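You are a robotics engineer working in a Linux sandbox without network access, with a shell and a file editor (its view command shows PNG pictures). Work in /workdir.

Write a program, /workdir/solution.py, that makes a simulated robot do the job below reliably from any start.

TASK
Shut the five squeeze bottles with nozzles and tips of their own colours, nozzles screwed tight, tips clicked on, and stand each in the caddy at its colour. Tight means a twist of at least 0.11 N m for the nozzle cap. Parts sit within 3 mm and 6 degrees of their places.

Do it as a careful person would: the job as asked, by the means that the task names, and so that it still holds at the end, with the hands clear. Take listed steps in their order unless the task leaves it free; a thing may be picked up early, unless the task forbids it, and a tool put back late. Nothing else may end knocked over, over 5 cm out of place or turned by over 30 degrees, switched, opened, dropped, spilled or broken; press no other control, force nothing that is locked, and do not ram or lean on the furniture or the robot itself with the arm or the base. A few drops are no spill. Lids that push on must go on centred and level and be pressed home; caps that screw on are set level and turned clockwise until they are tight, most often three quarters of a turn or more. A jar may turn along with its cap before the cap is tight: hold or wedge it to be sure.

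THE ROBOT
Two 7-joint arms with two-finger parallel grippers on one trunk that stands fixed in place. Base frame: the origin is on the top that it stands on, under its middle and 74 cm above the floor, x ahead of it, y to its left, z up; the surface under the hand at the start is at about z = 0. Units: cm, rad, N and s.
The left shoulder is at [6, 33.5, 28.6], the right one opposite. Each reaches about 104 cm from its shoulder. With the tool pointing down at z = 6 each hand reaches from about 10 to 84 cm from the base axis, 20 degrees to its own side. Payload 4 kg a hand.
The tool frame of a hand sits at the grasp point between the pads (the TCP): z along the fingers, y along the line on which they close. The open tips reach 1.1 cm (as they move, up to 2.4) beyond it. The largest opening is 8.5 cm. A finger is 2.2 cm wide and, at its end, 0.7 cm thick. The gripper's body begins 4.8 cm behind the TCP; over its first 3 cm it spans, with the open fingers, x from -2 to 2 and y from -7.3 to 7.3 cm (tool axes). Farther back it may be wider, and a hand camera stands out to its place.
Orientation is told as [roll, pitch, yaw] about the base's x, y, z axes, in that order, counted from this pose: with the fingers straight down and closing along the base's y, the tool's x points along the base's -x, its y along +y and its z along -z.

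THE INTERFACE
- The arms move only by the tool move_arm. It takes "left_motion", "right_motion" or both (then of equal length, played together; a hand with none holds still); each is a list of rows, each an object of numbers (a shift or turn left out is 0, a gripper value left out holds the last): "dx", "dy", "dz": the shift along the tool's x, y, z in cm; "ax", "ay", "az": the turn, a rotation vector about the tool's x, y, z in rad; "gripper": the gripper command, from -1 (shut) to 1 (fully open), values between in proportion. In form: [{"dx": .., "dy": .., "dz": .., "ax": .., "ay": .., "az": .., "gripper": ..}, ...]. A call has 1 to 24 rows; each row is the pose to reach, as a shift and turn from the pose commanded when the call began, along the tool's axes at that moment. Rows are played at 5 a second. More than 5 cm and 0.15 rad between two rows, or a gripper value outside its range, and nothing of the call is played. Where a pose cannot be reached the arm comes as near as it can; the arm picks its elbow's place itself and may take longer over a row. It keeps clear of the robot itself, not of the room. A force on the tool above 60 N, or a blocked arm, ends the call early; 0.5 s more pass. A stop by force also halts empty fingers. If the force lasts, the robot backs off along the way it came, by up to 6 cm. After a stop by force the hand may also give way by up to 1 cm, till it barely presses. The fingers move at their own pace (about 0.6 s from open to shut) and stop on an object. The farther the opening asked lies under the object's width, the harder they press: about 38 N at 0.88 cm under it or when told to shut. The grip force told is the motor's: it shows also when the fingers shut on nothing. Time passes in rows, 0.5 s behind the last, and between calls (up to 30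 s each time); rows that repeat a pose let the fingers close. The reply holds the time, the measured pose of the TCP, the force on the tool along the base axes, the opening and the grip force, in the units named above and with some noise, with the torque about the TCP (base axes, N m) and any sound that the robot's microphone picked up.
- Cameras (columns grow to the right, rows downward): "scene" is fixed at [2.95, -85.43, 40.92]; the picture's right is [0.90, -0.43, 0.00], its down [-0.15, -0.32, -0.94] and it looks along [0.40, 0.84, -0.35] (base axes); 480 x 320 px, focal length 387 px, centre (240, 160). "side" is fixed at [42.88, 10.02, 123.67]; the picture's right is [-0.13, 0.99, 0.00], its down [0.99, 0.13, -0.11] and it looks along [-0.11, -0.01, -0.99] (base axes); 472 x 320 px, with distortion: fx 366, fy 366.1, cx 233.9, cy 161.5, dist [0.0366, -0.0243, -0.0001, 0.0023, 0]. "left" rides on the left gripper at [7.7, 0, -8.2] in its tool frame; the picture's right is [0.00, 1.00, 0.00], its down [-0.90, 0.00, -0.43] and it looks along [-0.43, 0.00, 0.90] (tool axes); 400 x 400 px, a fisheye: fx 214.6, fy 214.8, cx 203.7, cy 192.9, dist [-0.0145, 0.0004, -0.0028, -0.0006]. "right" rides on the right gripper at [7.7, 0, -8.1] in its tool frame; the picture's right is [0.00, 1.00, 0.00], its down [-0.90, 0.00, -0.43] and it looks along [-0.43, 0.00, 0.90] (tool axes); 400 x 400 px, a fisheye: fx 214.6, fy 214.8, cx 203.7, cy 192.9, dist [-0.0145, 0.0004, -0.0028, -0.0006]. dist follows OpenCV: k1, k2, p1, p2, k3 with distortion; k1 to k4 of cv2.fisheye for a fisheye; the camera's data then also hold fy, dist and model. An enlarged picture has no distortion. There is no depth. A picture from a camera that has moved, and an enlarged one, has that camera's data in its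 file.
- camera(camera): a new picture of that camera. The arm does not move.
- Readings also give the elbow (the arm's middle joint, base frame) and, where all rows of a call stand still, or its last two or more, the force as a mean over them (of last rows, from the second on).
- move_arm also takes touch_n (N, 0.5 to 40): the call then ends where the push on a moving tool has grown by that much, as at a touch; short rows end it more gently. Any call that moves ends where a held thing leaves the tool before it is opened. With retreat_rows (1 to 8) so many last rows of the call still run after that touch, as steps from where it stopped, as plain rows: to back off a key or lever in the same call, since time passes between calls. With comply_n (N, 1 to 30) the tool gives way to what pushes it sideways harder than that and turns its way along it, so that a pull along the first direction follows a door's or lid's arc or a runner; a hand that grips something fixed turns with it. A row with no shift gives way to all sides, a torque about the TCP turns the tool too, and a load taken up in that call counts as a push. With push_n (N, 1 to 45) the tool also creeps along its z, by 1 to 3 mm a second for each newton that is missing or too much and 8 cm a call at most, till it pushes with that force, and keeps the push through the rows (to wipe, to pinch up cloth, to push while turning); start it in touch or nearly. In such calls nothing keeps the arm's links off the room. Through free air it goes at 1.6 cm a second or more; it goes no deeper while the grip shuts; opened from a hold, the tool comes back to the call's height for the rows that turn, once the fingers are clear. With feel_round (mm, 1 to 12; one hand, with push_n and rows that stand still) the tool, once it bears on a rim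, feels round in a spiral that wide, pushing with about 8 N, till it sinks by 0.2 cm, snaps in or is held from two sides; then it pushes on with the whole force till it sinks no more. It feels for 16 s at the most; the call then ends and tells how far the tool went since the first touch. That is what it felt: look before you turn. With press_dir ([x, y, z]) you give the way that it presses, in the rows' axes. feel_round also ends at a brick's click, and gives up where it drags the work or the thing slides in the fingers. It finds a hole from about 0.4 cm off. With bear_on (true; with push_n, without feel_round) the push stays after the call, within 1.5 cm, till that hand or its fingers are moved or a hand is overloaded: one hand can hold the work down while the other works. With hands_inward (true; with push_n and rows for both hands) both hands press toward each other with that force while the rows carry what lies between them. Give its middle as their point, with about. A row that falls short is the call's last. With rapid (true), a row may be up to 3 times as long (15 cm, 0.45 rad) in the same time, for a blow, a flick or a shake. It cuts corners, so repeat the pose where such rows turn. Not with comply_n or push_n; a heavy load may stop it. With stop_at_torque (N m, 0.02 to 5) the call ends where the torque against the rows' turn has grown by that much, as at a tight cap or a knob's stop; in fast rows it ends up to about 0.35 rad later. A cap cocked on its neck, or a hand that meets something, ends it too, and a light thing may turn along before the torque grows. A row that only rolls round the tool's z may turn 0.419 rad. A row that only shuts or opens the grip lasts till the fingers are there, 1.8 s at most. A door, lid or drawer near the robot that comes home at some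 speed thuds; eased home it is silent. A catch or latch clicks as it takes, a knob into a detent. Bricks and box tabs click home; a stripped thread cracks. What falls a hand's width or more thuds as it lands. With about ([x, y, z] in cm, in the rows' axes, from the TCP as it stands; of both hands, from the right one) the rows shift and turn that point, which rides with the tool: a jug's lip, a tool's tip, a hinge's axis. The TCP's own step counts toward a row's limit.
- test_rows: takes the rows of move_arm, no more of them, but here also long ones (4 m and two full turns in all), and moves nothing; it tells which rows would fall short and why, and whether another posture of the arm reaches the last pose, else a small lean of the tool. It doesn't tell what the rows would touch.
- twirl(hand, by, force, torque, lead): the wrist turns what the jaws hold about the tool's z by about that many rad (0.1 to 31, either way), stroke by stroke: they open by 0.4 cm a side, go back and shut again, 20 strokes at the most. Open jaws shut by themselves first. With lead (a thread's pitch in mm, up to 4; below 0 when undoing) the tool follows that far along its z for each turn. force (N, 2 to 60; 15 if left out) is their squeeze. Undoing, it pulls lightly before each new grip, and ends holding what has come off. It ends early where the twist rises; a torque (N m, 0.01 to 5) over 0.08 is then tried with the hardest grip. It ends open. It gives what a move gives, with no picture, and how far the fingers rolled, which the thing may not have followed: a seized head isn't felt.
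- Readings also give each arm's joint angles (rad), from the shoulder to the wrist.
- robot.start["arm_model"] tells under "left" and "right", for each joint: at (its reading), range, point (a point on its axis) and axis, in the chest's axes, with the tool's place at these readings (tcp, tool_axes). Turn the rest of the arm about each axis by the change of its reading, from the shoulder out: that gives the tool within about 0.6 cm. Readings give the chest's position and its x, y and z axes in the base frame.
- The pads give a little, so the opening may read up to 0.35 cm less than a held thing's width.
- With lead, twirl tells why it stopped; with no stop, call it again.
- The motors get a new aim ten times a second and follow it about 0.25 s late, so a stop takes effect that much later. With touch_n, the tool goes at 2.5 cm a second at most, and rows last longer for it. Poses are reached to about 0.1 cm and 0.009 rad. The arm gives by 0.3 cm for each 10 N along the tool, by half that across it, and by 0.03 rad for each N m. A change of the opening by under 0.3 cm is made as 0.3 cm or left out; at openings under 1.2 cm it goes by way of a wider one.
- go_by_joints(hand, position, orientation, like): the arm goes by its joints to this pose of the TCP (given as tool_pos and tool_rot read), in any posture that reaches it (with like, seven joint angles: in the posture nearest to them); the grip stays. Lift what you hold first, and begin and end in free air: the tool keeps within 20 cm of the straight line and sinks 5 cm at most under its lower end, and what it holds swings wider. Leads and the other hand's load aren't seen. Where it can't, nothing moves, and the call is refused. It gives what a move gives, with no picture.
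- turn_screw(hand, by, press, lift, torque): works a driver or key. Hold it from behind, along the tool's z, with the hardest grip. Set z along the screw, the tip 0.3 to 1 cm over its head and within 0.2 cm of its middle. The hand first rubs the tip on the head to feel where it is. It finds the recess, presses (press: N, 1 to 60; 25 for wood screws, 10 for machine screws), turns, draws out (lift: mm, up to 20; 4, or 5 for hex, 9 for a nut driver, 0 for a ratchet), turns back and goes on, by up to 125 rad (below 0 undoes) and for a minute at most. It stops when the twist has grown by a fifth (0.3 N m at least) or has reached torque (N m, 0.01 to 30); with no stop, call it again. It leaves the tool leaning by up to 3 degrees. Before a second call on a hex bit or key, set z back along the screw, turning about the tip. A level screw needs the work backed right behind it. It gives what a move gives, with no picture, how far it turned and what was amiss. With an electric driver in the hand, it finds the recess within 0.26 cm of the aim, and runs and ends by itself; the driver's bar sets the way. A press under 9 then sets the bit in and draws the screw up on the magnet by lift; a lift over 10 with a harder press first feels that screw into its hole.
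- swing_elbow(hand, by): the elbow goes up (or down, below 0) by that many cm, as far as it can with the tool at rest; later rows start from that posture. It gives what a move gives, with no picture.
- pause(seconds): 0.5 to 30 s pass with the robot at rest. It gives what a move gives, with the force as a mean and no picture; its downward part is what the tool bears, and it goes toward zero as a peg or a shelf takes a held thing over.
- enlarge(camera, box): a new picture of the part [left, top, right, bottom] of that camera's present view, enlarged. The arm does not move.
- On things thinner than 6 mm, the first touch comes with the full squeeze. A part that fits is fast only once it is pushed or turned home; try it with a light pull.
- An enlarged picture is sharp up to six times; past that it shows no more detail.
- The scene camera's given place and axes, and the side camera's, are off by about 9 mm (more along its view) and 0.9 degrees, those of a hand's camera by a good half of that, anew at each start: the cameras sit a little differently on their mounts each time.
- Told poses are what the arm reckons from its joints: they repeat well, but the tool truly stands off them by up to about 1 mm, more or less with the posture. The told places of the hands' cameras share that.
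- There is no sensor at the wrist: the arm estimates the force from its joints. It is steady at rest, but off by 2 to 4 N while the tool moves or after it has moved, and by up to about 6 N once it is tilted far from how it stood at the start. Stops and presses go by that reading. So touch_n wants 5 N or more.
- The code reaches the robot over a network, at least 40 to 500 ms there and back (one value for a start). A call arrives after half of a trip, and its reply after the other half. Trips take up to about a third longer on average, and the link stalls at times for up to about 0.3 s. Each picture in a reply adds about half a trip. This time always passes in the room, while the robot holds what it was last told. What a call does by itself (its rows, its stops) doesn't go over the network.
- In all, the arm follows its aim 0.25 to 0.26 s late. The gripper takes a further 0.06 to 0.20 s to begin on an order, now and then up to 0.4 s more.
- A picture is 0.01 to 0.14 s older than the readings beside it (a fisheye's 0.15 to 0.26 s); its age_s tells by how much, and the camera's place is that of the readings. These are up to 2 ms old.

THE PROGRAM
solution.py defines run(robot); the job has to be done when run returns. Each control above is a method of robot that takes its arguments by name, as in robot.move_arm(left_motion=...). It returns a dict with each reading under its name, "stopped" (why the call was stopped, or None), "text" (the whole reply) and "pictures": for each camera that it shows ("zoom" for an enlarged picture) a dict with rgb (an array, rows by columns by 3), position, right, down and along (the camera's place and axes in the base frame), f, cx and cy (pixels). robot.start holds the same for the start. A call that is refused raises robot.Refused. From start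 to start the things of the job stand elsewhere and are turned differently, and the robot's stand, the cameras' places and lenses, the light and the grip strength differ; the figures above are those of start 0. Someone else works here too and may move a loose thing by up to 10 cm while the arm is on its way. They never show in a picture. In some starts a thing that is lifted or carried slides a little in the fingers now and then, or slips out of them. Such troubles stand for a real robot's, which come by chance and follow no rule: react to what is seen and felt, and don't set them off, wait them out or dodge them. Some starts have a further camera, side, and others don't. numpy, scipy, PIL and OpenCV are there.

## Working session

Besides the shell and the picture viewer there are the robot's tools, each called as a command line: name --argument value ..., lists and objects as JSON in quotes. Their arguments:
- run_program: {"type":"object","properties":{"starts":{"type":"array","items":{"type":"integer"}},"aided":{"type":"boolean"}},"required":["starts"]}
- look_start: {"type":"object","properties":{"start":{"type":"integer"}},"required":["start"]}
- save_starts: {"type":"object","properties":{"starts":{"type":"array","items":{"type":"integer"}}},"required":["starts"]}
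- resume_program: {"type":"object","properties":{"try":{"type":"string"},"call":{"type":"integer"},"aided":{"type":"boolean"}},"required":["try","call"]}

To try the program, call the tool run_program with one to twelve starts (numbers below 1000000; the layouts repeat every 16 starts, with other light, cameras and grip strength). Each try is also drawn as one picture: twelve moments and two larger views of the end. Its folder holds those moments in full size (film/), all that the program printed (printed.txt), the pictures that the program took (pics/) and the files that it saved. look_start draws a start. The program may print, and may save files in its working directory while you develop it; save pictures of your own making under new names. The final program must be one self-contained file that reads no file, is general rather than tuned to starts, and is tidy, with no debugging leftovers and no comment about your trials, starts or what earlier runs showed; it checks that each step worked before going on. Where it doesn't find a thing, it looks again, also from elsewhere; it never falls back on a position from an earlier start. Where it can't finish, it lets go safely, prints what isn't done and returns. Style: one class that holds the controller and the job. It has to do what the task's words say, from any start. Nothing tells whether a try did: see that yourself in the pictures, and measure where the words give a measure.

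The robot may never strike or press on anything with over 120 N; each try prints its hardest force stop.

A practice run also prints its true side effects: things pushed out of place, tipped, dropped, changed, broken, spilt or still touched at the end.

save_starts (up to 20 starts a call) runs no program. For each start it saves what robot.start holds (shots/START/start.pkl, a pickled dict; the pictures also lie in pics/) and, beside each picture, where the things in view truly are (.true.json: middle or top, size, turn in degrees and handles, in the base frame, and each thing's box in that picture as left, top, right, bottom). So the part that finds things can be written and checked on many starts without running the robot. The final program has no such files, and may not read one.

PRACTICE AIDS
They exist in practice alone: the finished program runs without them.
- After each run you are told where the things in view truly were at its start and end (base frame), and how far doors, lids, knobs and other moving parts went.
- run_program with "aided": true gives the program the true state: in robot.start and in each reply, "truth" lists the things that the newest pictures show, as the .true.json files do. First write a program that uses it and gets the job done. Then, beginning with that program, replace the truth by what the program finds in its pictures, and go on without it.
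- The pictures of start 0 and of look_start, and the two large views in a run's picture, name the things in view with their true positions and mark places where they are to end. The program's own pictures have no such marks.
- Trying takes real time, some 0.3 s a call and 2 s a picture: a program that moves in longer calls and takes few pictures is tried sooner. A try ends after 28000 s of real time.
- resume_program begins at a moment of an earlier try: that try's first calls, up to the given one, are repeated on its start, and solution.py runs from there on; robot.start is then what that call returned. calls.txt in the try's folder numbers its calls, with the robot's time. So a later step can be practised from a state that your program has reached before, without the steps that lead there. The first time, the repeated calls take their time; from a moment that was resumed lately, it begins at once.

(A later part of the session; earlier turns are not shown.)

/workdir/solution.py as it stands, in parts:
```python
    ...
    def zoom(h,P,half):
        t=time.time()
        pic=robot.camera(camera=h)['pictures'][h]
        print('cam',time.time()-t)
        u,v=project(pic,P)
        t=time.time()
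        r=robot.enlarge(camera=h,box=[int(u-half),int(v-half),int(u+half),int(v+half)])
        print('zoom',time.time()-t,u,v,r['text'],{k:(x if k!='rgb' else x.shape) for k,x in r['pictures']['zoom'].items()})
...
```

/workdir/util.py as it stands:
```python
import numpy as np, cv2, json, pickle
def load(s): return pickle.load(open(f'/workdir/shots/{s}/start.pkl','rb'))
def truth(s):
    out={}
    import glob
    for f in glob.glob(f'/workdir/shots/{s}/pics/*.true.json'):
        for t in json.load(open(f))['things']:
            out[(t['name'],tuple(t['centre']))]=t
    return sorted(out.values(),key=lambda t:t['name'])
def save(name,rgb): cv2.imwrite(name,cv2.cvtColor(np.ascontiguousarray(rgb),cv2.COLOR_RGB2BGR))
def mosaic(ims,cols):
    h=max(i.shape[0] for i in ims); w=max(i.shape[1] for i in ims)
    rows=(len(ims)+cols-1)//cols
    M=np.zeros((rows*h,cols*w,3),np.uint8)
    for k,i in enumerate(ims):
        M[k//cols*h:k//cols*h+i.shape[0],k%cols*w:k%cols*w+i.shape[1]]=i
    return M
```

```bash
cd /workdir; ls runs/003_start0 runs/003_start0/pics; cat runs/003_start0/calls.txt | cut -c1-200; cut -c1-700 runs/003_start0/printed.txt | head -70
```

```text
runs/003_start0:
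calls.txt
film
film.png
pics
printed.txt
solution.py

runs/003_start0/pics:
000_left.json
000_left.png
000_right.json
000_right.png
000_scene.json
000_scene.png
000_side.json
000_side.png
001_left.json
001_left.png
002_zoom.json
002_zoom.png
003_left.json
003_left.png
004_zoom.json
004_zoom.png
006_right.json
006_right.png
007_zoom.json
007_zoom.png
008_right.json
008_right.png
009_zoom.json
009_zoom.png
012_right.json
012_right.png
013_zoom.json
013_zoom.png
018_left.json
018_left.png
019_zoom.json
019_zoom.png
020_left.json
020_left.png
021_zoom.json
021_zoom.png
025_zoom.json
025_zoom.png
026_zoom.json
026_zoom.png
1 0.1 s camera
2 0.5 s enlarge
3 0.9 s camera
4 1.2 s enlarge
5 3.9 s move_arm
6 4.1 s camera
7 4.5 s enlarge
8 4.8 s camera
9 5.2 s enlarge
10 7.1 s move_arm
11 7.3 s camera
12 7.7 s enlarge
13 9.6 s move_arm
14 12.4 s move_arm
15 15.2 s move_arm
16 15.5 s camera
17 15.8 s enlarge
18 16.2 s camera
19 16.6 s enlarge
20 16.9 s test_rows
21 18.7 s pause
22 18.9 s enlarge
23 19.3 s enlarge
['Refused', 'start']
cam 0.5941867828369141
zoom 0.5656652450561523 197.8256346469384 226.12349919984553 1.68 times; it has an f, cx and cy of its own {'position': array([36.02, 13.9 , 36.28]), 'right': array([ 4.e-04,  1.e+00, -2.e-04]), 'down': array([ 9.024e-01, -3.000e-04,  4.308e-01]), 'along': array([ 4.308e-01, -3.000e-04, -9.024e-01]), 'f': 360.0, 'cx': 216.5, 'cy': 121.7, 'age_s': 0.234, 'rgb': (400, 400, 3)}
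cam 0.7140822410583496
zoom 0.6792418956756592 176.65047048181822 107.7659052545538 1.28 times; it has an f, cx and cy of its own {'position': array([36.02, 13.9 , 36.28]), 'right': array([ 3.e-04,  1.e+00, -1.e-04]), 'down': array([ 9.025e-01, -3.000e-04,  4.307e-01]), 'along': array([ 4.307e-01, -2.000e-04, -9.025e-01]), 'f': 275.5, 'cx': 269.0, 'cy': 386.6, 'age_s': 0.234, 'rgb': (400, 400, 3)}
move 8 1.6420197486877441 clock: 3.9
left_tool_pos: [43.73, 14.11, 28.1]
left_tool_rot: [0.0, 0.0, 0.0]
left_force: [0.1, -0.3, 0.2]
left_moment: [0.05, 0.03, 0.01]
left_gripper_width: 8.51
left_grasp_force: 0.1
left_joint angles: [-0.082, 0.398, -0.78, 1.571, 0.288, 1.292, 2.402]
left_elbow: [21.81, 35.0, 67.49]
right_tool_pos: [35.96, -41.25, 7.93]
right_tool_rot: [0.002, 0.0, 0.0]
right_force: [1.7, -0.1, 0.5]
right_moment: [0.09, 0.29, 0.2]
right_gripper_width: 8.51
right_grasp_force: 0.1
right_joint angles: [-1.028, 0.719, -1.094, 2.238, 0.965, 0.791, 2.407]
right_elbow: [19.41, -56.8, 60.59]
right joints allow a turn about the tool's z of: [6.283, -0.873]
chest position: [-0.01, -0.0, 28.58]
chest axes: [[1.0, -0.0001, 0.0], [0.0001, 1.0, 0.0], [0.0, 0.0, 1.0]] [] <class 'dict'>
cam 0.626986026763916
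zoom 0.6262314319610596 203.57798905859138 190.84765681902465 5.76 times; it has an f, cx and cy of its own {'position': array([ 28.27, -41.2 ,  16.11]), 'right': array([9.e-04, 1.e+00, 4.e-04]), 'down': array([ 0.9022, -0.001 ,  0.4312]), 'along': array([ 0.4312, -0.    , -0.9022]), 'f': 1236.4, 'cx': 204.0, 'cy': 216.9, 'age_s': 0.192, 'rgb': (400, 400, 3)}
cam 0.6973397731781006
zoom 0.5972888469696045 203.59683654378162 63.71580712862095 3.71 times; it has an f, cx and cy of its own {'position': array([ 28.27, -41.2 ,  16.12]), 'right': array([1.e-03, 1.e+00, 5.e-04]), 'down': array([ 0.9022, -0.0011,  0.4312]), 'along': array([ 0.4312, -0.    , -0.9022]), 'f': 796.4, 'cx': 203.2, 'cy': 782.6, 'age_s': 0.201, 'rgb': (400, 400, 3)}
move 5 1.2060532569885254 clock: 7.1
left_tool_pos: [43.73, 14.11, 28.09]
left_tool_rot: [0.0, 0.0, 0.0]
left_force: [0.0, -0.2, 0.1]
left_moment: [0.03, 0.01, 0.02]
left_gripper_width: 8.51
left_grasp_force: 0.1
left_joint angles: [-0.08, 0.4, -0.78, 1.569, 0.288, 1.292, 2.402]
left_elbow: [21.81, 35.0, 67.49]
right_tool_pos: [32.07, -23.94, 8.07]
right_tool_rot: [-0.004, -0.004, 0.0]
right_force: [0.5, 0.1, 0.3]
right_moment: [0.05, 0.0, -0.03]
right_gripper_width: 8.51
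right_grasp_force: 0.1
right_joint angles: [-0.417, 0.621, -1.044, 2.342, 0.93, 0.684, 1.803]
right_elbow: [27.58, -43.49, 63.1]
right joints allow a turn about the tool's z of: [6.283, -1.571]
chest position: [-0.01, -0.0, 28.58]
chest axes: [[1.0, 0.0, 0.0], [0.0, 1.0, 0.0], [0.0, 0.0, 1.0]] [] <class 'dict'>
cam 0.5911002159118652
zoom 0.532386302947998 202.28308009391338 155.60214355591995 3.68 times; it has an f, cx and cy of its own {'position': array([ 24.26, -23.9 ,  16.15]), 'right': array([6.e-04, 1.e+00, 5.e-04]), 'down': array([ 9.022e-01, -7.000e-04,  4.314e-01]), 'along': array([ 4.314e-01,  2.000e-04, -9.022e-01]), 'f': 790.6, 'cx': 206.9, 'cy': 353.0, 'age_s': 0.179, 'rgb': (400, 400, 3)}
move 5 1.0490083694458008 clock: 9.6
left_tool_pos: [43.74, 14.09, 28.08]
left_tool_rot: [0.0, 0.0, 0.0]
left_force: [-0.1, -0.3, 0.1]
left_moment: [0.04, 0.0, 0.02]
left_gripper_width: 8.51
left_grasp_force: 0.0
left_joint angles: [-0.08, 0.4, -0.78, 1.569, 0.288, 1.292, 2.4]
left_elbow: [21.9, 34.99, 67.52]
right_tool_pos: [31.97, -24.08, 27.94]
right_tool_rot: [0.004, 0.0, 0.002]
right_force: [0.0, 1.1, -1.3]
right_moment: [-0.22, 0.05, -0.08]
right_gripper_width: 8.51
right_grasp_force: 0.1
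right_joint angles: [-1.038, 0.428, -1.785, 1.967, 0.431, 1.295, 2.251]
right_elbow: [13.39, -48.22, 67.11]
right joints allow a turn about the tool's z of: [5.76, -1.745]
chest position: [-0.01, -0.0, 28.58]
```

```bash
cd /workdir; cat >> util.py <<'EOF'
def rd(f): return cv2.cvtColor(cv2.imread(f),cv2.COLOR_BGR2RGB)
def sheet(files,cols,out,scale=1,label=True):
    ims=[]
    for f in files:
        im=rd(f)
        if scale!=1: im=cv2.resize(im,None,fx=scale,fy=scale,interpolation=cv2.INTER_CUBIC if scale>1 else cv2.INTER_AREA)
        if label: cv2.putText(im,f.split('/')[-1][:-4],(3,14),0,0.5,(255,0,0),1)
        ims.append(im)
    save(out,mosaic(ims,cols))
EOF
python3 -c "
from util import *
import glob
sheet(sorted(glob.glob('runs/003_start0/pics/*zoom.png')),3,'v/a.png',1.4)
"; sed -n 70,140p runs/003_start0/printed.txt | cut -c1-900 | tail -22
```

```text
left_moment: [-0.06, -0.06, -0.01]
left_gripper_width: 8.51
left_grasp_force: 0.0
left_joint angles: [1.487, -0.279, 1.599, 2.309, 0.365, 0.86, 3.009]
left_elbow: [6.31, 44.02, 69.2]
right_tool_pos: [32.0, -24.08, 27.95]
right_tool_rot: [0.002, 0.002, 0.002]
right_force: [-0.7, 1.4, -0.9]
right_moment: [-0.24, -0.09, -0.08]
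right_gripper_width: 8.51
right_grasp_force: 0.2
right_joint angles: [-1.031, 0.428, -1.78, 1.965, 0.431, 1.297, 2.251]
right_elbow: [13.5, -48.11, 67.08]
left joints allow a turn about the tool's z of: [1.396, -6.283]
chest position: [-0.01, -0.0, 28.58]
chest axes: [[1.0, 0.0, 0.0], [0.0, 1.0, 0.0], [0.0, 0.0, 1.0]] [] <class 'dict'>
cam 0.6806161403656006
zoom 0.661109209060669 205.80225709980735 197.07527822316283 4.86 times; it has an f, cx and cy of its own {'position': array([22.2 , 39.83, 26.14]), 'right': array([ 0.e+00,  1.e+00, -2.e-04]), 'down': array([9.024e-01, 1.000e-04, 4.310e-01]), 'along': array([ 4.310e-01, -2.000e-04, -9.024e-01]), 'f': 1043.6, 'cx': 193.4, 'cy': 178.9, 'age_s': 0.23, 'rgb': (400, 400, 3)}
cam 0.6801066398620605
zoom 0.6057898998260498 183.678858980903 279.31501260508276 3.93 times; it has an f, cx and cy of its own {'position': array([22.21, 39.83, 26.15]), 'right': array([-1.e-04,  1.e+00,  1.e-04]), 'down': array([0.9023, 0.    , 0.4311]), 'along': array([ 4.311e-01,  1.000e-04, -9.023e-01]), 'f': 843.0, 'cx': 297.2, 'cy': -184.6, 'age_s': 0.239, 'rgb': (400, 400, 3)}
{'stopped': None, 'text': 'left hand would fall short: row 1 (row 1: joint 4 at its end (1 is at the shoulder); short by 14.7 cm and 0.0 rad; no clear posture reaches the last pose from here)', 'left hand would fall short': 'row 1 (row 1: joint 4 at its end (1 is at the shoulder); short by 14.7 cm and 0.0 rad; no clear posture reaches the last pose from here)', 'truth': [{'name': 'bottle caddy', 'centre': [37.5, 9.9, 2.1], 'size': [29.2, 8.0, 4.2], 'yaw': -85.0, 'tilt': 0, 'foot_top_z': [0.0, 4.2]}, {'name': 'squeeze bottle', 'centre': [40.8, 45.3, 6.4], 'size': [4.2, 4.2, 11.0], 'yaw': 97.0, 'tilt': 0, 'foot_top_z': [0.9, 11.9]}, {'name': 'squeeze bottle', 'centre':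 [19.3, 63.0, 2.1], 'size': [4.2, 4.2, 11.0], 'yaw': 59.0, 'tilt': 90, 'foot_top_z': [-0.2, 4.5]}, {'name': 'squeeze bottle', 'centre': [40.6, 37.6, 6.4], 'size': [4.2, 4.2, 11.0], 'yaw': 74.0, 'tilt': 0, 'foot_top_z': [0.9, 
{'stopped': None, 'text': 'clock: 18.7\nleft_tool_pos: [29.94, 40.0, 17.98]\nleft_tool_rot: [0.0, 0.0, 0.002]\nleft_force: [-1.5, -0.1, 0.4]\nleft_mean force: [-1.46, -0.14, 0.56]\nleft_moment: [0.0, -0.13, 0.0]\nleft_gripper_width: 8.51\nleft_grasp_force: 0.0\nleft_joint angles: [1.484, -0.274, 1.593, 2.309, 0.365, 0.859, 3.007]\nleft_elbow: [6.3, 43.78, 69.3]\nright_tool_pos: [32.01, -24.07, 27.96]\nright_tool_rot: [0.002, 0.003, 0.002]\nright_force: [-0.6, 1.2, -0.9]\nright_mean force: [-0.6, 1.3, -0.82]\nright_moment: [-0.22, -0.07, -0.09]\nright_gripper_width: 8.51\nright_grasp_force: 0.0\nright_joint angles: [-1.031, 0.428, -1.778, 1.965, 0.431, 1.297, 2.251]\nright_elbow: [13.5, -48.11, 67.08]\nchest position: [-0.01, -0.0, 28.58]\nchest axes: [[1.0, 0.0, 0.0], [0.0, 1.0, 0.0], [0.0, 0.0, 1.0]]', 'clock': 18.7, 'left_tool_pos': [29.94, 40.0, 17.98], 'left_tool_rot': [0.0, 0.0, 0.0
```

View /workdir/v/a.png

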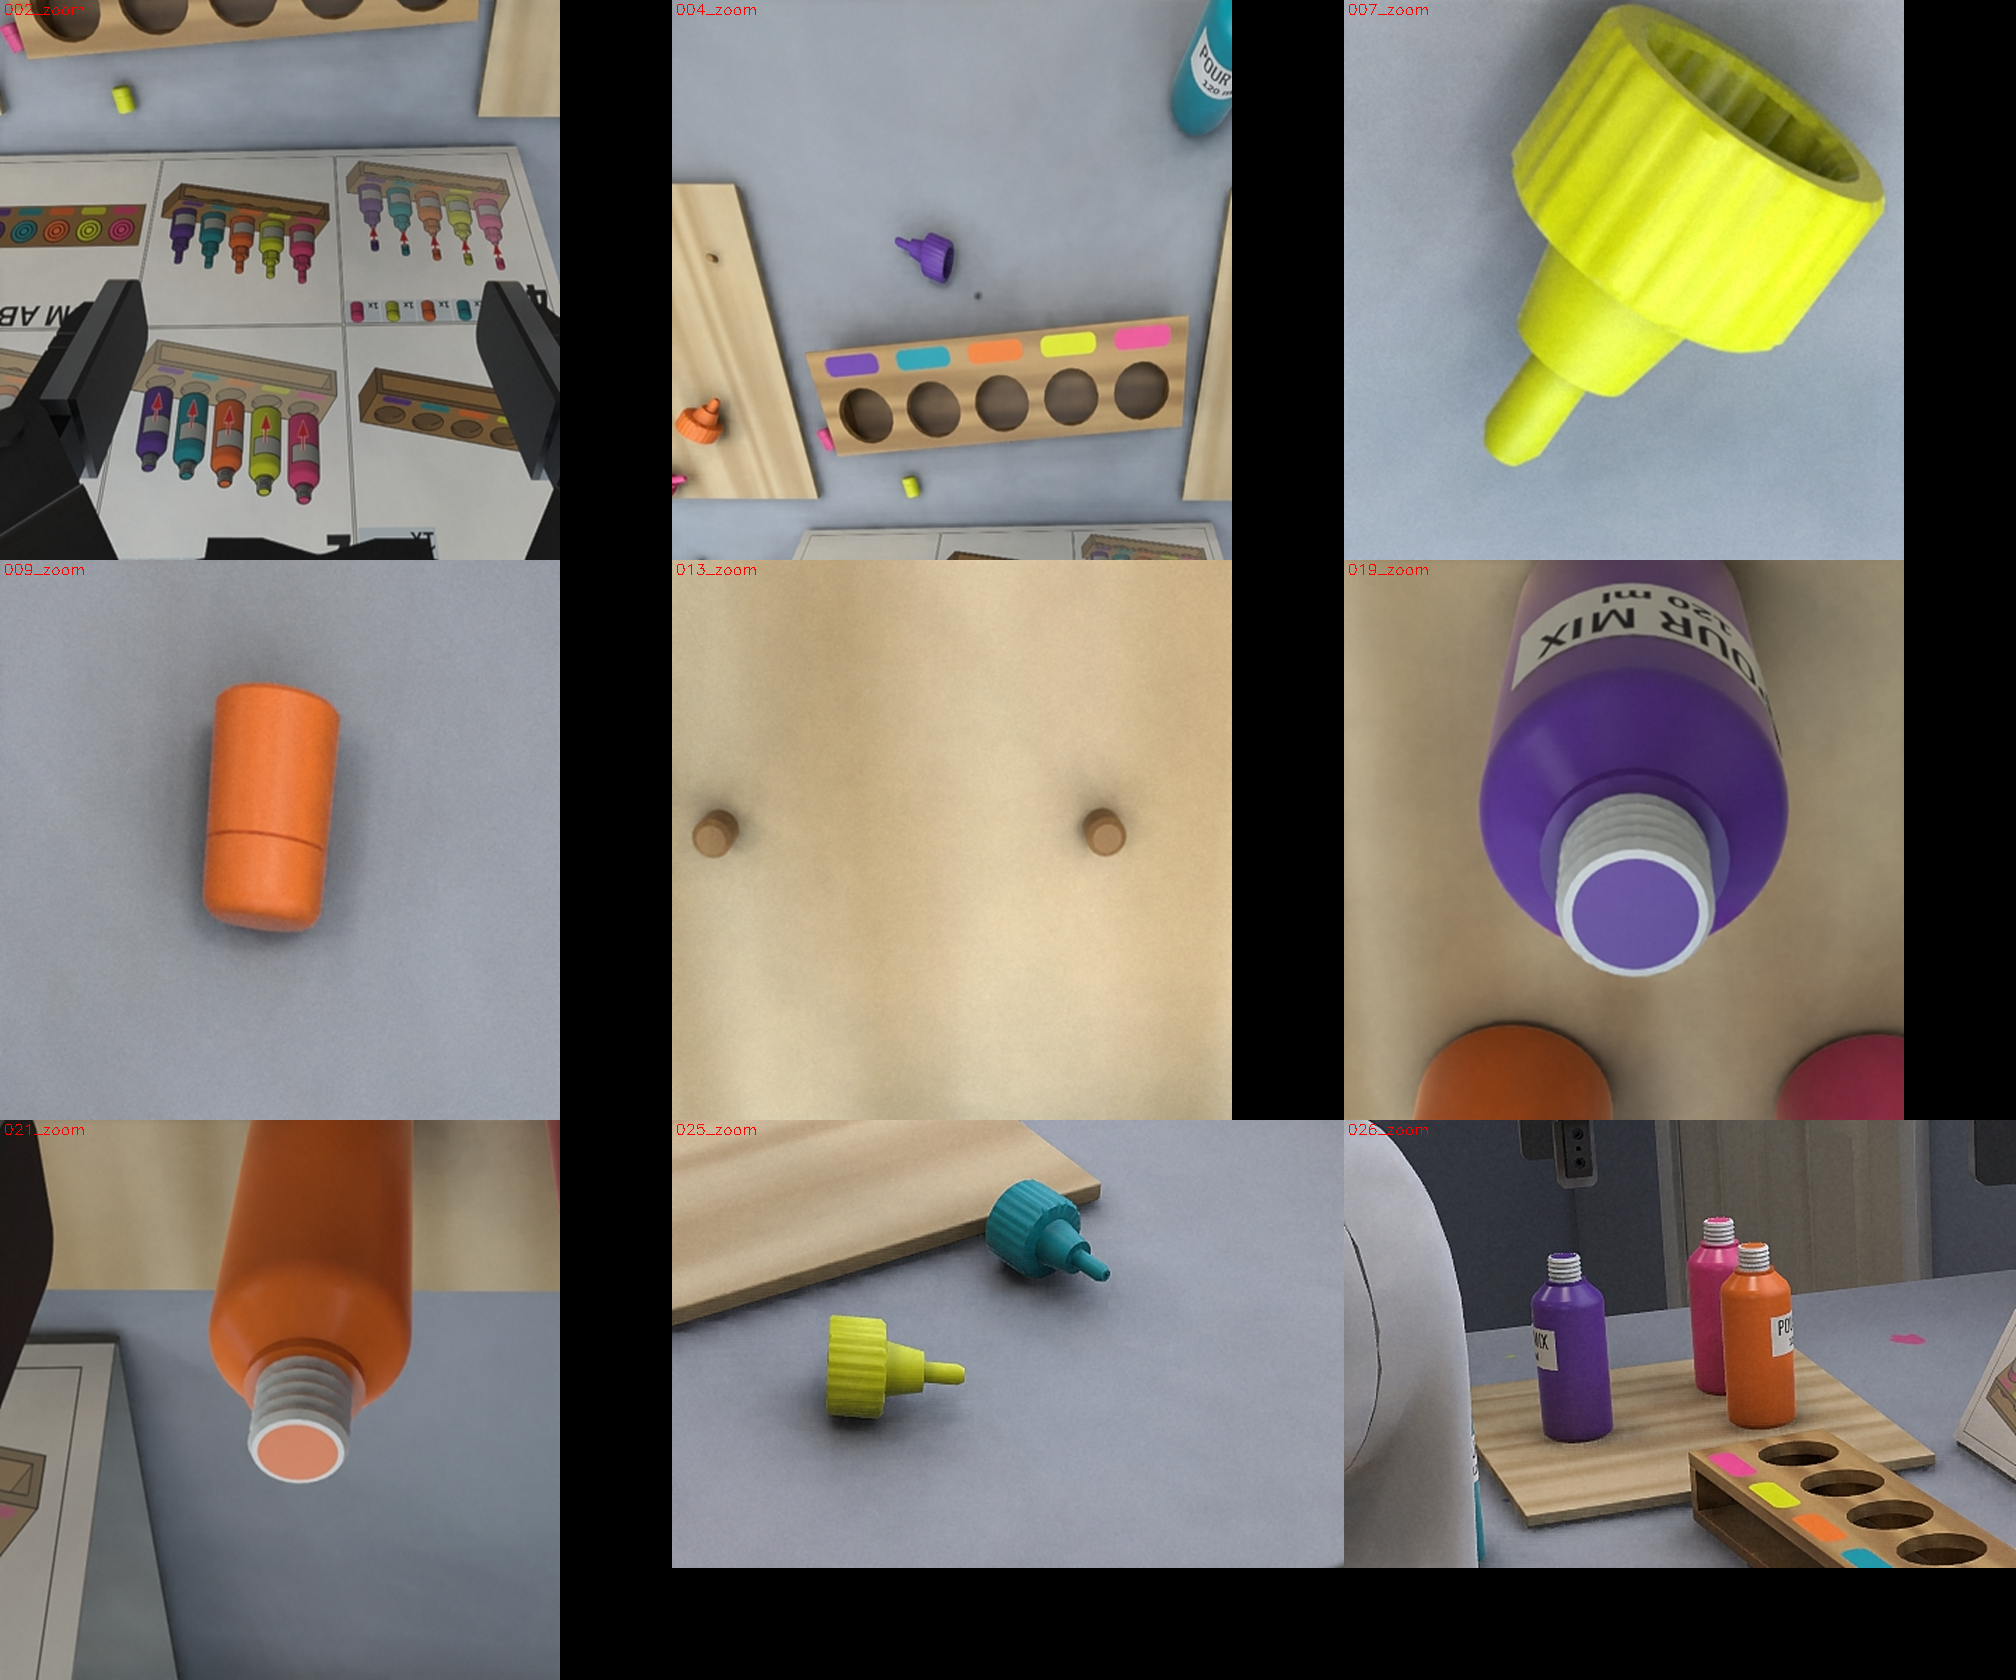

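```bash
cd /workdir; cat > probe_base.py <<'EOF'
import numpy as np, time, pickle
from scipy.spatial.transform import Rotation as Rot
R0=np.diag([-1.,1,-1])
np.set_printoptions(precision=3,suppress=True,linewidth=200)
def Rz(a): return Rot.from_rotvec([0,0,a]).as_matrix()
def tool(az,tilt=0.,flip=False):
    """tool z leans by tilt from straight down toward azimuth az; camera on the side opposite to az (below) unless flip"""
    R=Rz(az)@Rot.from_rotvec([0,-tilt,0]).as_matrix()@R0
    return R@Rz(np.pi) if flip else R
def pose(r,h): return np.array(r[h+'_tool_pos']), Rot.from_euler('xyz',r[h+'_tool_rot']).as_matrix()@R0
def project(pic,P):
    d=np.array(P)-pic['position']; c=np.array([d@pic['right'],d@pic['down'],d@pic['along']])
    if pic.get('model')!='fisheye': return pic['cx']+pic['f']*c[0]/c[2], pic['cy']+pic['f']*c[1]/c[2]
    r=np.hypot(c[0],c[1]); th=np.arctan2(r,c[2]); k=pic['dist']
    td=th*(1+k[0]*th**2+k[1]*th**4+k[2]*th**6+k[3]*th**8)
    return pic['cx']+pic['f']*td*c[0]/r, pic['cy']+pic['fy']*td*c[1]/r
class P:
    def __init__(s,robot):
        s.r=robot; s.last=robot.start; s.cmd={h:pose(s.last,h) for h in ('left','right')}; s.truth=robot.start.get('truth'); s.pics=dict(robot.start['pictures'])
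    def show(s,tag,h):
        r=s.last
        extra={k:v for k,v in r.items() if not k.startswith(('left_','right_','chest','text','truth','pictures','clock')) and v is not None and 'joints allow' not in k}
        print(f"{tag:12s} t={r['clock']} {h[0]} p={r[h+'_tool_pos']} rot={r[h+'_tool_rot']} F={r[h+'_force']} M={r[h+'_moment']} w={r[h+'_gripper_width']} g={r[h+'_grasp_force']} q={r[h+'_joint angles']}",extra,{k:v for k,v in r.items() if k.startswith(h) and k[len(h)+1:] not in('tool_pos','tool_rot','force','moment','gripper_width','grasp_force','joint angles','elbow') and 'joints allow' not in k})
    def rows(s,h,p,R,grip=None,step=4,rstep=0.14,hold=0):
        p0,Ra=s.cmd[h]
        d=Ra.T@(np.array(p)-p0); w=Rot.from_matrix(Ra.T@R).as_rotvec()
        n=int(max(1,np.ceil(np.linalg.norm(d)/step),np.ceil(np.linalg.norm(w)/rstep)))
        rows=[]
        for i in list(range(1,n+1))+[n]*hold:
            row=dict(zip(['dx','dy','dz','ax','ay','az'],map(float,np.r_[d,w]*i/n)))
            if grip is not None: row['gripper']=float(np.clip(grip/8.5*2-1,-1,1))
            rows.append(row)
        return rows
    def go(s,h,p=None,R=None,grip=None,tag='go',step=4,rstep=0.14,hold=0,**kw):
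        p=s.cmd[h][0] if p is None else np.array(p,float); R=s.cmd[h][1] if R is None else R
        s.last=s.r.move_arm(**{h+'_motion':s.rows(h,p,R,grip,step,rstep,hold)},**kw)
        s.cmd[h]=(p,R) if not s.last['stopped'] and 'push_n' not in kw else pose(s.last,h)
        s.show(tag,h); return s.last
    def call(s,name,h,**kw):
        s.last=getattr(s.r,name)(**kw); s.cmd[h]=pose(s.last,h); s.show(name,h); return s.last
    def joints(s,h,p,R,like=None):
        kw={} if like is None else {'like':list(map(float,like))}
        s.call('go_by_joints',h,hand=h,position=list(map(float,p)),orientation=list(map(float,Rot.from_matrix(R@R0).as_euler('xyz'))),**kw)
        s.cmd[h]=(np.array(p,float),R)
    def cam(s,c):
        r=s.r.camera(camera=c); s.pics[c]=r['pictures'][c]; s.truth=r.get('truth'); return s.pics[c]
    def zoom(s,c,Pt,half,fresh=True):
        pic=s.cam(c) if (fresh and c in('left','right')) or c not in s.pics else s.pics[c]
        u,v=project(pic,Pt); H,W=pic['rgb'].shape[:2]
        r=s.r.enlarge(camera=c,box=[max(0,int(u-half)),max(0,int(v-half)),min(W,int(u+half)),min(H,int(v+half))])
        s.truth=r.get('truth')
        return r['pictures']['zoom']
    def near(s,name,p):
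        c=[t for t in s.truth if t['name']==name]
        t=min(c,key=lambda t:np.linalg.norm(np.array(t['centre'])-p)); print('   truth',name,t['centre'],t['yaw'],t['tilt'],t['foot_top_z']); return t
EOF
cat probe_base.py > solution.py; cat >> solution.py <<'EOF'
def run(robot):
    s=P(robot); out=[]
    cam=robot.start['pictures']['scene']['position']
    p=np.array([38,-45,16.])
    az=np.arctan2(p[1]-cam[1],p[0]-cam[0])
    s.go('right',p+[0,0,10],R0)
    for a,grips in ((az,(8.5,4.2,2.8,1.3,0)),(az-np.pi/2,(8.5,0))):
        s.go('right',p,tool(a))
        for g in grips:
            s.go('right',grip=g,hold=3)
            z=s.zoom('scene',p+[0,0,7],75)
            out.append((z,pose(s.last,'right'),s.last['right_gripper_width']))
            out.append((s.cam('right'),pose(s.last,'right'),s.last['right_gripper_width']))
    s.go('right',p-[0,0,11],tool(az-np.pi/2))
    out.append((s.cam('scene'),pose(s.last,'right'),s.last['right_gripper_width']))
    s.go('right',p-[0,0,11],tool(az))
    out.append((s.cam('scene'),pose(s.last,'right'),s.last['right_gripper_width']))
    # table touch at several openings
    s.go('right',[38,-50,4],tool(0))
    for g in (0,1.3,2.8,4.2,6,8.5):
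        s.go('right',[38,-50,3.5],tool(0),grip=g,hold=3)
        s.go('right',[38,-50,0.5],touch_n=5,step=0.2,tag='touch')
    s.go('right',[38,-50,10])
    pickle.dump(out,open('grip.pkl','wb'))
EOF
```

```text
(no output)
```

run_program --starts '[0]'

```text
start 0: the program ran to its end; ended at 59 s after 42 calls; force stops 0; side effects: none; picture: runs/004_start0/film.png
truly, at the start (base frame, cm): bottle caddy middle [37.5, 9.9, 2.1], turned -85.0 degrees; squeeze bottle middle [40.8, 45.3, 6.4], turned 97.0 degrees; squeeze bottle middle [19.3, 63.0, 2.1], turned 59.0 degrees; squeeze bottle middle [40.6, 37.6, 6.4], turned 74.0 degrees; squeeze bottle middle [18.9, 24.1, 5.5], turned 79.0 degrees; squeeze bottle middle [29.8, 40.0, 6.4], turned -105.0 degrees; nozzle cap middle [45.6, -21.9, 2.3], turned 100.0 degrees; tip cap middle [42.0, -6.7, 0.6], turned 109.0 degrees; nozzle cap middle [35.1, -41.2, 1.4], turned -33.0 degrees; tip cap middle [46.5, 0.3, 0.7], turned -171.0 degrees; nozzle cap middle [39.8, -15.9, 2.3], turned 134.0 degrees; tip cap middle [25.8, -41.2, 0.7], turned -6.0 degrees; nozzle cap middle [43.5, -38.1, 1.4], turned -82.0 degrees; tip cap middle [56.4, -15.7, 0.7], turned -36.0 degrees; nozzle cap middle [27.9, 4.2, 1.4], turned -110.0 degrees; tip cap middle [56.0, -24.0, 0.7], turned 5.0 degrees
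truly, at the end (base frame, cm): bottle caddy middle [37.5, 9.9, 2.1], turned -85.0 degrees; squeeze bottle middle [40.8, 45.3, 6.4], turned 97.0 degrees; squeeze bottle middle [19.3, 63.0, 2.1], turned 59.0 degrees; squeeze bottle middle [40.6, 37.6, 6.4], turned 74.0 degrees; squeeze bottle middle [18.9, 24.1, 5.5], turned 79.0 degrees; squeeze bottle middle [29.8, 40.0, 6.4], turned -105.0 degrees; nozzle cap middle [45.6, -21.9, 2.3], turned 100.0 degrees; tip cap middle [42.0, -6.7, 0.6], turned 109.0 degrees; nozzle cap middle [35.1, -41.2, 1.4], turned -33.0 degrees; tip cap middle [46.5, 0.3, 0.7], turned -171.0 degrees; nozzle cap middle [39.8, -15.9, 2.3], turned 134.0 degrees; tip cap middle [25.8, -41.2, 0.7], turned -6.0 degrees; nozzle cap middle [43.5, -38.1, 1.4], turned -82.0 degrees; tip cap middle [56.4, -15.7, 0.7], turned -36.0 degrees; nozzle cap middle [27.9, 4.2, 1.4], turned -110.0 degrees; tip cap middle [56.0, -24.0, 0.7], turned 5.0 degrees
manded pose now lies on the row's line, as far along as the tool got"} {}
go           t=45.8 r p=[38.03, -49.95, 3.45] rot=[-0.002, 0.002, 0.0] F=[-0.8, 1.5, -1.3] M=[-0.12, -0.08, 0.04] w=4.2 g=0.0 q=[-1.278, 1.257, -1.438, 2.105, 1.36, 1.304, 2.363] {} {'right_mean force': [-0.56, 1.44, -1.12]}
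touch        t=48.2 r p=[38.08, -50.04, 2.22] rot=[0.0, 0.002, 0.0] F=[-0.7, -0.1, 1.0] M=[0.07, -0.12, 0.09] w=4.2 g=0.4 q=[-1.272, 1.276, -1.41, 2.108, 1.391, 1.288, 2.354] {'stopped': "stopped in row 8 (right hand): the force on the tool changed by as much as was asked; the commanded pose now lies on the row's line, as far along as the tool got", 'stopped in row 8 (right hand)': "the force on the tool changed by as much as was asked; the commanded pose now lies on the row's line, as far along as the tool got"} {}
go           t=49.7 r p=[37.92, -49.92, 3.49] rot=[0.0, 0.002, 0.0] F=[0.9, 1.0, -1.2] M=[-0.05, 0.26, 0.01] w=6.01 g=0.0 q=[-1.279, 1.251, -1.433, 2.108, 1.358, 1.295, 2.365] {} {'right_mean force': [0.96, 0.87, -1.12]}
touch        t=52.6 r p=[37.86, -49.97, 1.89] rot=[0.0, 0.002, 0.002] F=[0.9, 0.4, 2.2] M=[0.08, 0.23, 0.06] w=6.01 g=0.4 q=[-1.271, 1.274, -1.396, 2.117, 1.398, 1.274, 2.349] {'stopped': "stopped in row 10 (right hand): the force on the tool changed by as much as was asked; the commanded pose now lies on the row's line, as far along as the tool got", 'stopped in row 10 (right hand)': "the force on the tool changed by as much as was asked; the commanded pose now lies on the row's line, as far along as the tool got"} {}
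go           t=54.1 r p=[38.03, -49.95, 3.47] rot=[0.0, 0.002, 0.002] F=[1.2, 0.2, 0.8] M=[-0.03, 0.22, -0.09] w=8.47 g=0.1 q=[-1.276, 1.243, -1.424, 2.105, 1.354, 1.286, 2.368] {} {'right_mean force': [0.91, 0.53, 0.72]}
touch        t=57.8 r p=[38.07, -49.93, 1.09] rot=[0.0, 0.002, 0.002] F=[-0.2, 0.3, 0.7] M=[0.01, -0.02, 0.1] w=8.51 g=0.2 q=[-1.26, 1.279, -1.37, 2.114, 1.415, 1.255, 2.344] {'stopped': "stopped in row 15 (right hand): the force on the tool changed by as much as was asked; the commanded pose now lies on the row's line, as far along as the tool got", 'stopped in row 15 (right hand)': "the force on the tool changed by as much as was asked; the commanded pose now lies on the row's line, as far along as the tool got"} {}
go           t=59.2 r p=[37.95, -50.07, 9.97] rot=[-0.002, 0.0, 0.002] F=[-0.5, 0.2, -4.0] M=[-0.01, 0.09, -0.05] w=8.47 g=0.0 q=[-1.318, 1.127, -1.548, 2.056, 1.183, 1.351, 2.454] {} {}
```

```bash
cd /workdir; grep -E "^touch" runs/004_start0/printed.txt | cut -c1-130; cat > g1.py <<'EOF'
from util import *
from probe_base import *
out=pickle.load(open('runs/004_start0/grip.pkl','rb'))
ims=[]
for k in (0,4,8,12):
    z,(p,R),w=out[k]
    # rectify to tool plane
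    side = k>=10
    a=np.arange(-13,13,0.04); b=np.arange(-22,5,0.04)
    A,B=np.meshgrid(a,b)
    Pw=p+A[...,None]*R[:,0 if side else 1]+B[...,None]*R[:,2]
    d=Pw-z['position']; u=z['cx']+z['f']*(d@z['right'])/(d@z['along']); v=z['cy']+z['f']*(d@z['down'])/(d@z['along'])
    im=cv2.remap(z['rgb'],u.astype('f4'),v.astype('f4'),cv2.INTER_CUBIC)
    im=(255*(im/255.)**0.6).astype('u1')
    for x in range(-12,13,2):
        X=int((x+13)/0.04); im[:,X]=im[:,X]//2+np.array([127,0,0],'u1'); cv2.putText(im,str(x),(X,12),0,0.4,(255,255,0),1)
    for x in range(-22,5,2):
        X=int((x+22)/0.04); im[X]=im[X]//2+np.array([127,0,0],'u1'); cv2.putText(im,str(x),(0,X),0,0.4,(255,255,0),1)
    ims.append(im); print(w)
save('v/a.png',mosaic(ims,2))
save('v/b.png',mosaic([out[k][0]['rgb'] for k in (1,3,5,7,9,14,15)],4))
EOF
python3 g1.py
```

```text
touch        t=36.8 r p=[38.02, -50.04, 2.39] rot=[-0.002, 0.0, 0.0] F=[1.2, -0.1, 1.7] M=[-0.08, 0.33, 0.11] w=0.0 g=29.0 q=[-1.2
touch        t=40.3 r p=[38.0, -50.02, 2.68] rot=[-0.004, 0.0, 0.0] F=[0.3, -0.1, -0.2] M=[0.08, 0.12, 0.11] w=1.28 g=0.1 q=[-1.27
touch        t=44.2 r p=[37.99, -49.95, 2.38] rot=[0.005, -0.003, 0.0] F=[1.1, 2.4, 0.4] M=[-0.17, 0.19, 0.14] w=2.79 g=0.0 q=[-1.
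touch        t=48.2 r p=[38.08, -50.04, 2.22] rot=[0.0, 0.002, 0.0] F=[-0.7, -0.1, 1.0] M=[0.07, -0.12, 0.09] w=4.2 g=0.4 q=[-1.27
touch        t=52.6 r p=[37.86, -49.97, 1.89] rot=[0.0, 0.002, 0.002] F=[0.9, 0.4, 2.2] M=[0.08, 0.23, 0.06] w=6.01 g=0.4 q=[-1.27
touch        t=57.8 r p=[38.07, -49.93, 1.09] rot=[0.0, 0.002, 0.002] F=[-0.2, 0.3, 0.7] M=[0.01, -0.02, 0.1] w=8.51 g=0.2 q=[-1.2
8.51
2.79
0.0
0.0
```

View /workdir/v/a.png

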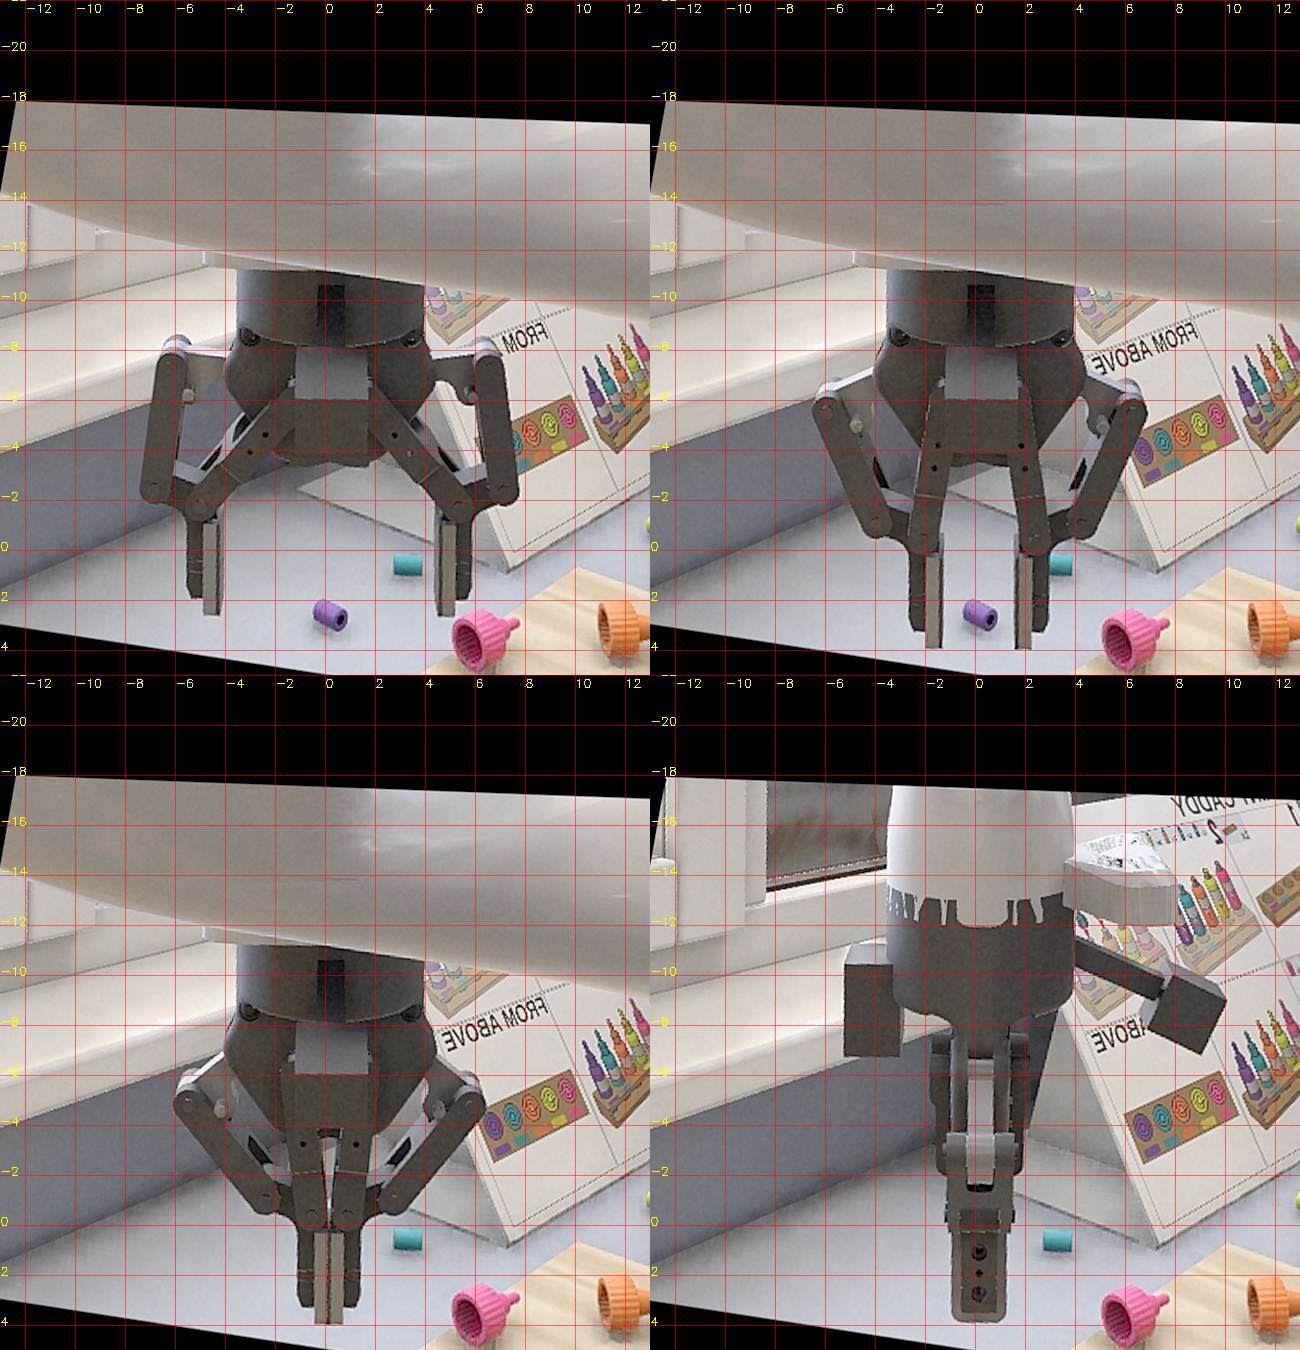

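View /workdir/v/b.png

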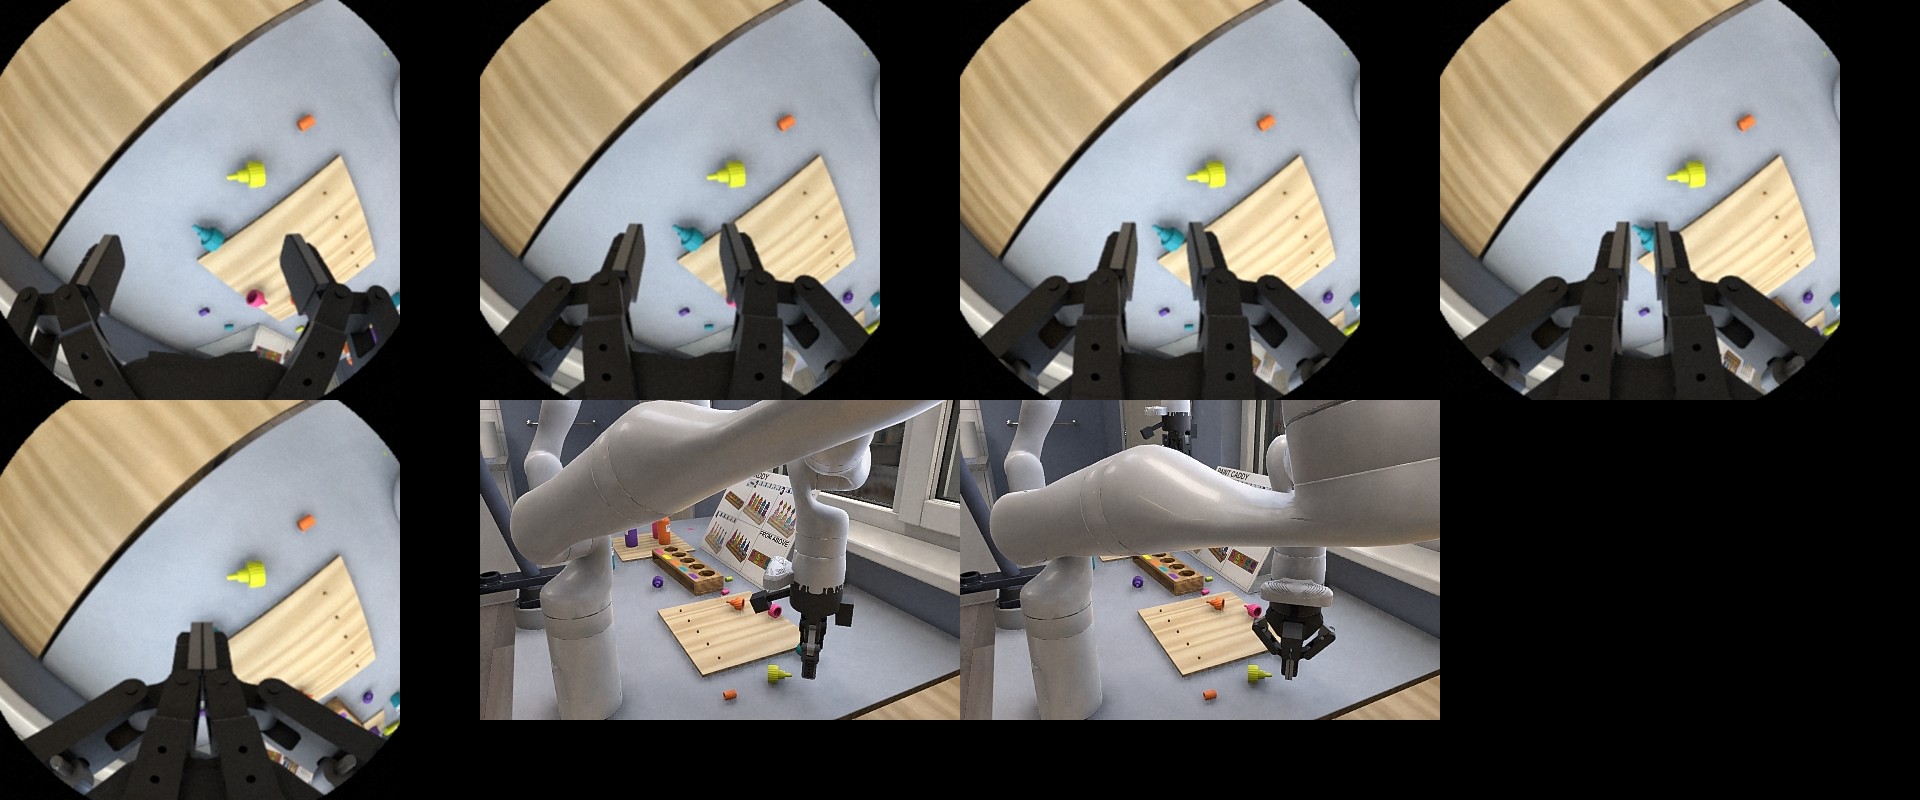

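```bash
cd /workdir; cat >> probe_base.py <<'EOF'
def dirv(deg): return np.array([np.cos(np.radians(deg)),np.sin(np.radians(deg)),0])
Z=np.array([0,0,1.])
EOF
cat probe_base.py > solution.py; cat >> solution.py <<'EOF'
def run(robot):
    s=P(robot)
    S=np.array([24,-12,0.])
    # bottle to the station
    b=np.array([29.8,40.0,0.9])
    s.go('left',b+20*Z,R0,grip=6.5)
    s.go('left',b+8.5*Z,hold=1)
    s.go('left',grip=0,hold=3)
    s.go('left',b+22*Z)
    s.go('left',S+22*Z)
    s.go('left',S+10*Z)
    s.go('left',S+8*Z,touch_n=8,step=0.2)
    s.go('left',grip=6,hold=2)
    s.go('left',S+25*Z)
    s.go('left',[35,30,30])
    s.cam('side'); t=s.near('squeeze bottle',S+5.5*Z); S[:2]=t['centre'][:2]
    # nozzle
    u=dirv(-110); c=np.array([27.9,4.2,1.4]); O=c-2*u
    R=tool(np.radians(70))
    g=O+1.3*u+(2.35+0.5-1.4)*Z
    s.go('right',g+22*Z,R,grip=4.5)
    s.go('right',g+4*Z)
    s.go('right',g,step=1,hold=1)
    s.go('right',grip=0,hold=3)
    p,Rm=pose(s.last,'right'); Ot=Rm.T@(O-p); ut=Rm.T@u; print('in hand',Ot,ut)
    s.go('right',g+22*Z)
    s.zoom('right',pose(s.last,'right')[0]-1.5*Z,50); s.near('nozzle cap',g+22*Z)
    Rp=tool(np.radians(130),np.pi/2,flip=True)
    if (Rp@ut)[2]<0: Rp=tool(np.radians(130),np.pi/2)
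    print(Rp@ut)
    s.joints('right',S+22*Z-Rp@Ot,Rp)
    s.go('right',S+12*Z-Rp@Ot,hold=2)
    s.zoom('right',S+12*Z,50); s.near('nozzle cap',S+14*Z)
    s.zoom('scene',S+12*Z,30)
    s.go('right',S+9.5*Z-Rp@Ot,touch_n=7,step=0.1*1.2)
    s.zoom('right',S+12*Z,50); s.near('nozzle cap',S+14*Z); s.near('squeeze bottle',S+5.5*Z)
    s.go('right',grip=4.5,hold=3)
    s.zoom('right',S+12*Z,50); s.near('nozzle cap',S+14*Z); s.near('squeeze bottle',S+5.5*Z)
    s.go('right',s.cmd['right'][0]-6*Rp[:,2]+2*Z)
    s.zoom('right',S+12*Z,50); s.near('nozzle cap',S+14*Z); s.near('squeeze bottle',S+5.5*Z)
    s.go('right',s.cmd['right'][0]+10*Z)
    s.joints('right',S+24*Z,R0)
    s.zoom('right',S+12*Z,40); s.near('nozzle cap',S+14*Z); s.near('squeeze bottle',S+5.5*Z)
EOF
cat > last.sh <<'EOF'
#!/bin/bash
ls -d /workdir/runs/*/ | tail -1
EOF
chmod +x last.sh; cat > zs.py <<'EOF'
import sys,glob
from util import *
d=sorted(glob.glob('/workdir/runs/*/'))[-1] if len(sys.argv)<2 or sys.argv[1]=='-' else glob.glob('/workdir/runs/'+sys.argv[1]+'*/')[0]
pat=sys.argv[2] if len(sys.argv)>2 else 'zoom'
fs=sorted(glob.glob(d+'pics/*'+pat+'.png'))
if len(sys.argv)>3:
    a,b=sys.argv[3].split(':'); fs=[f for f in fs if int(a)<=int(f.split('/')[-1].split('_')[0])<=int(b)]
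sc=float(sys.argv[4]) if len(sys.argv)>4 else 0.8
sheet(fs[:30],5,'/workdir/v/a.png',sc)
EOF
```

```text
(no output)
```

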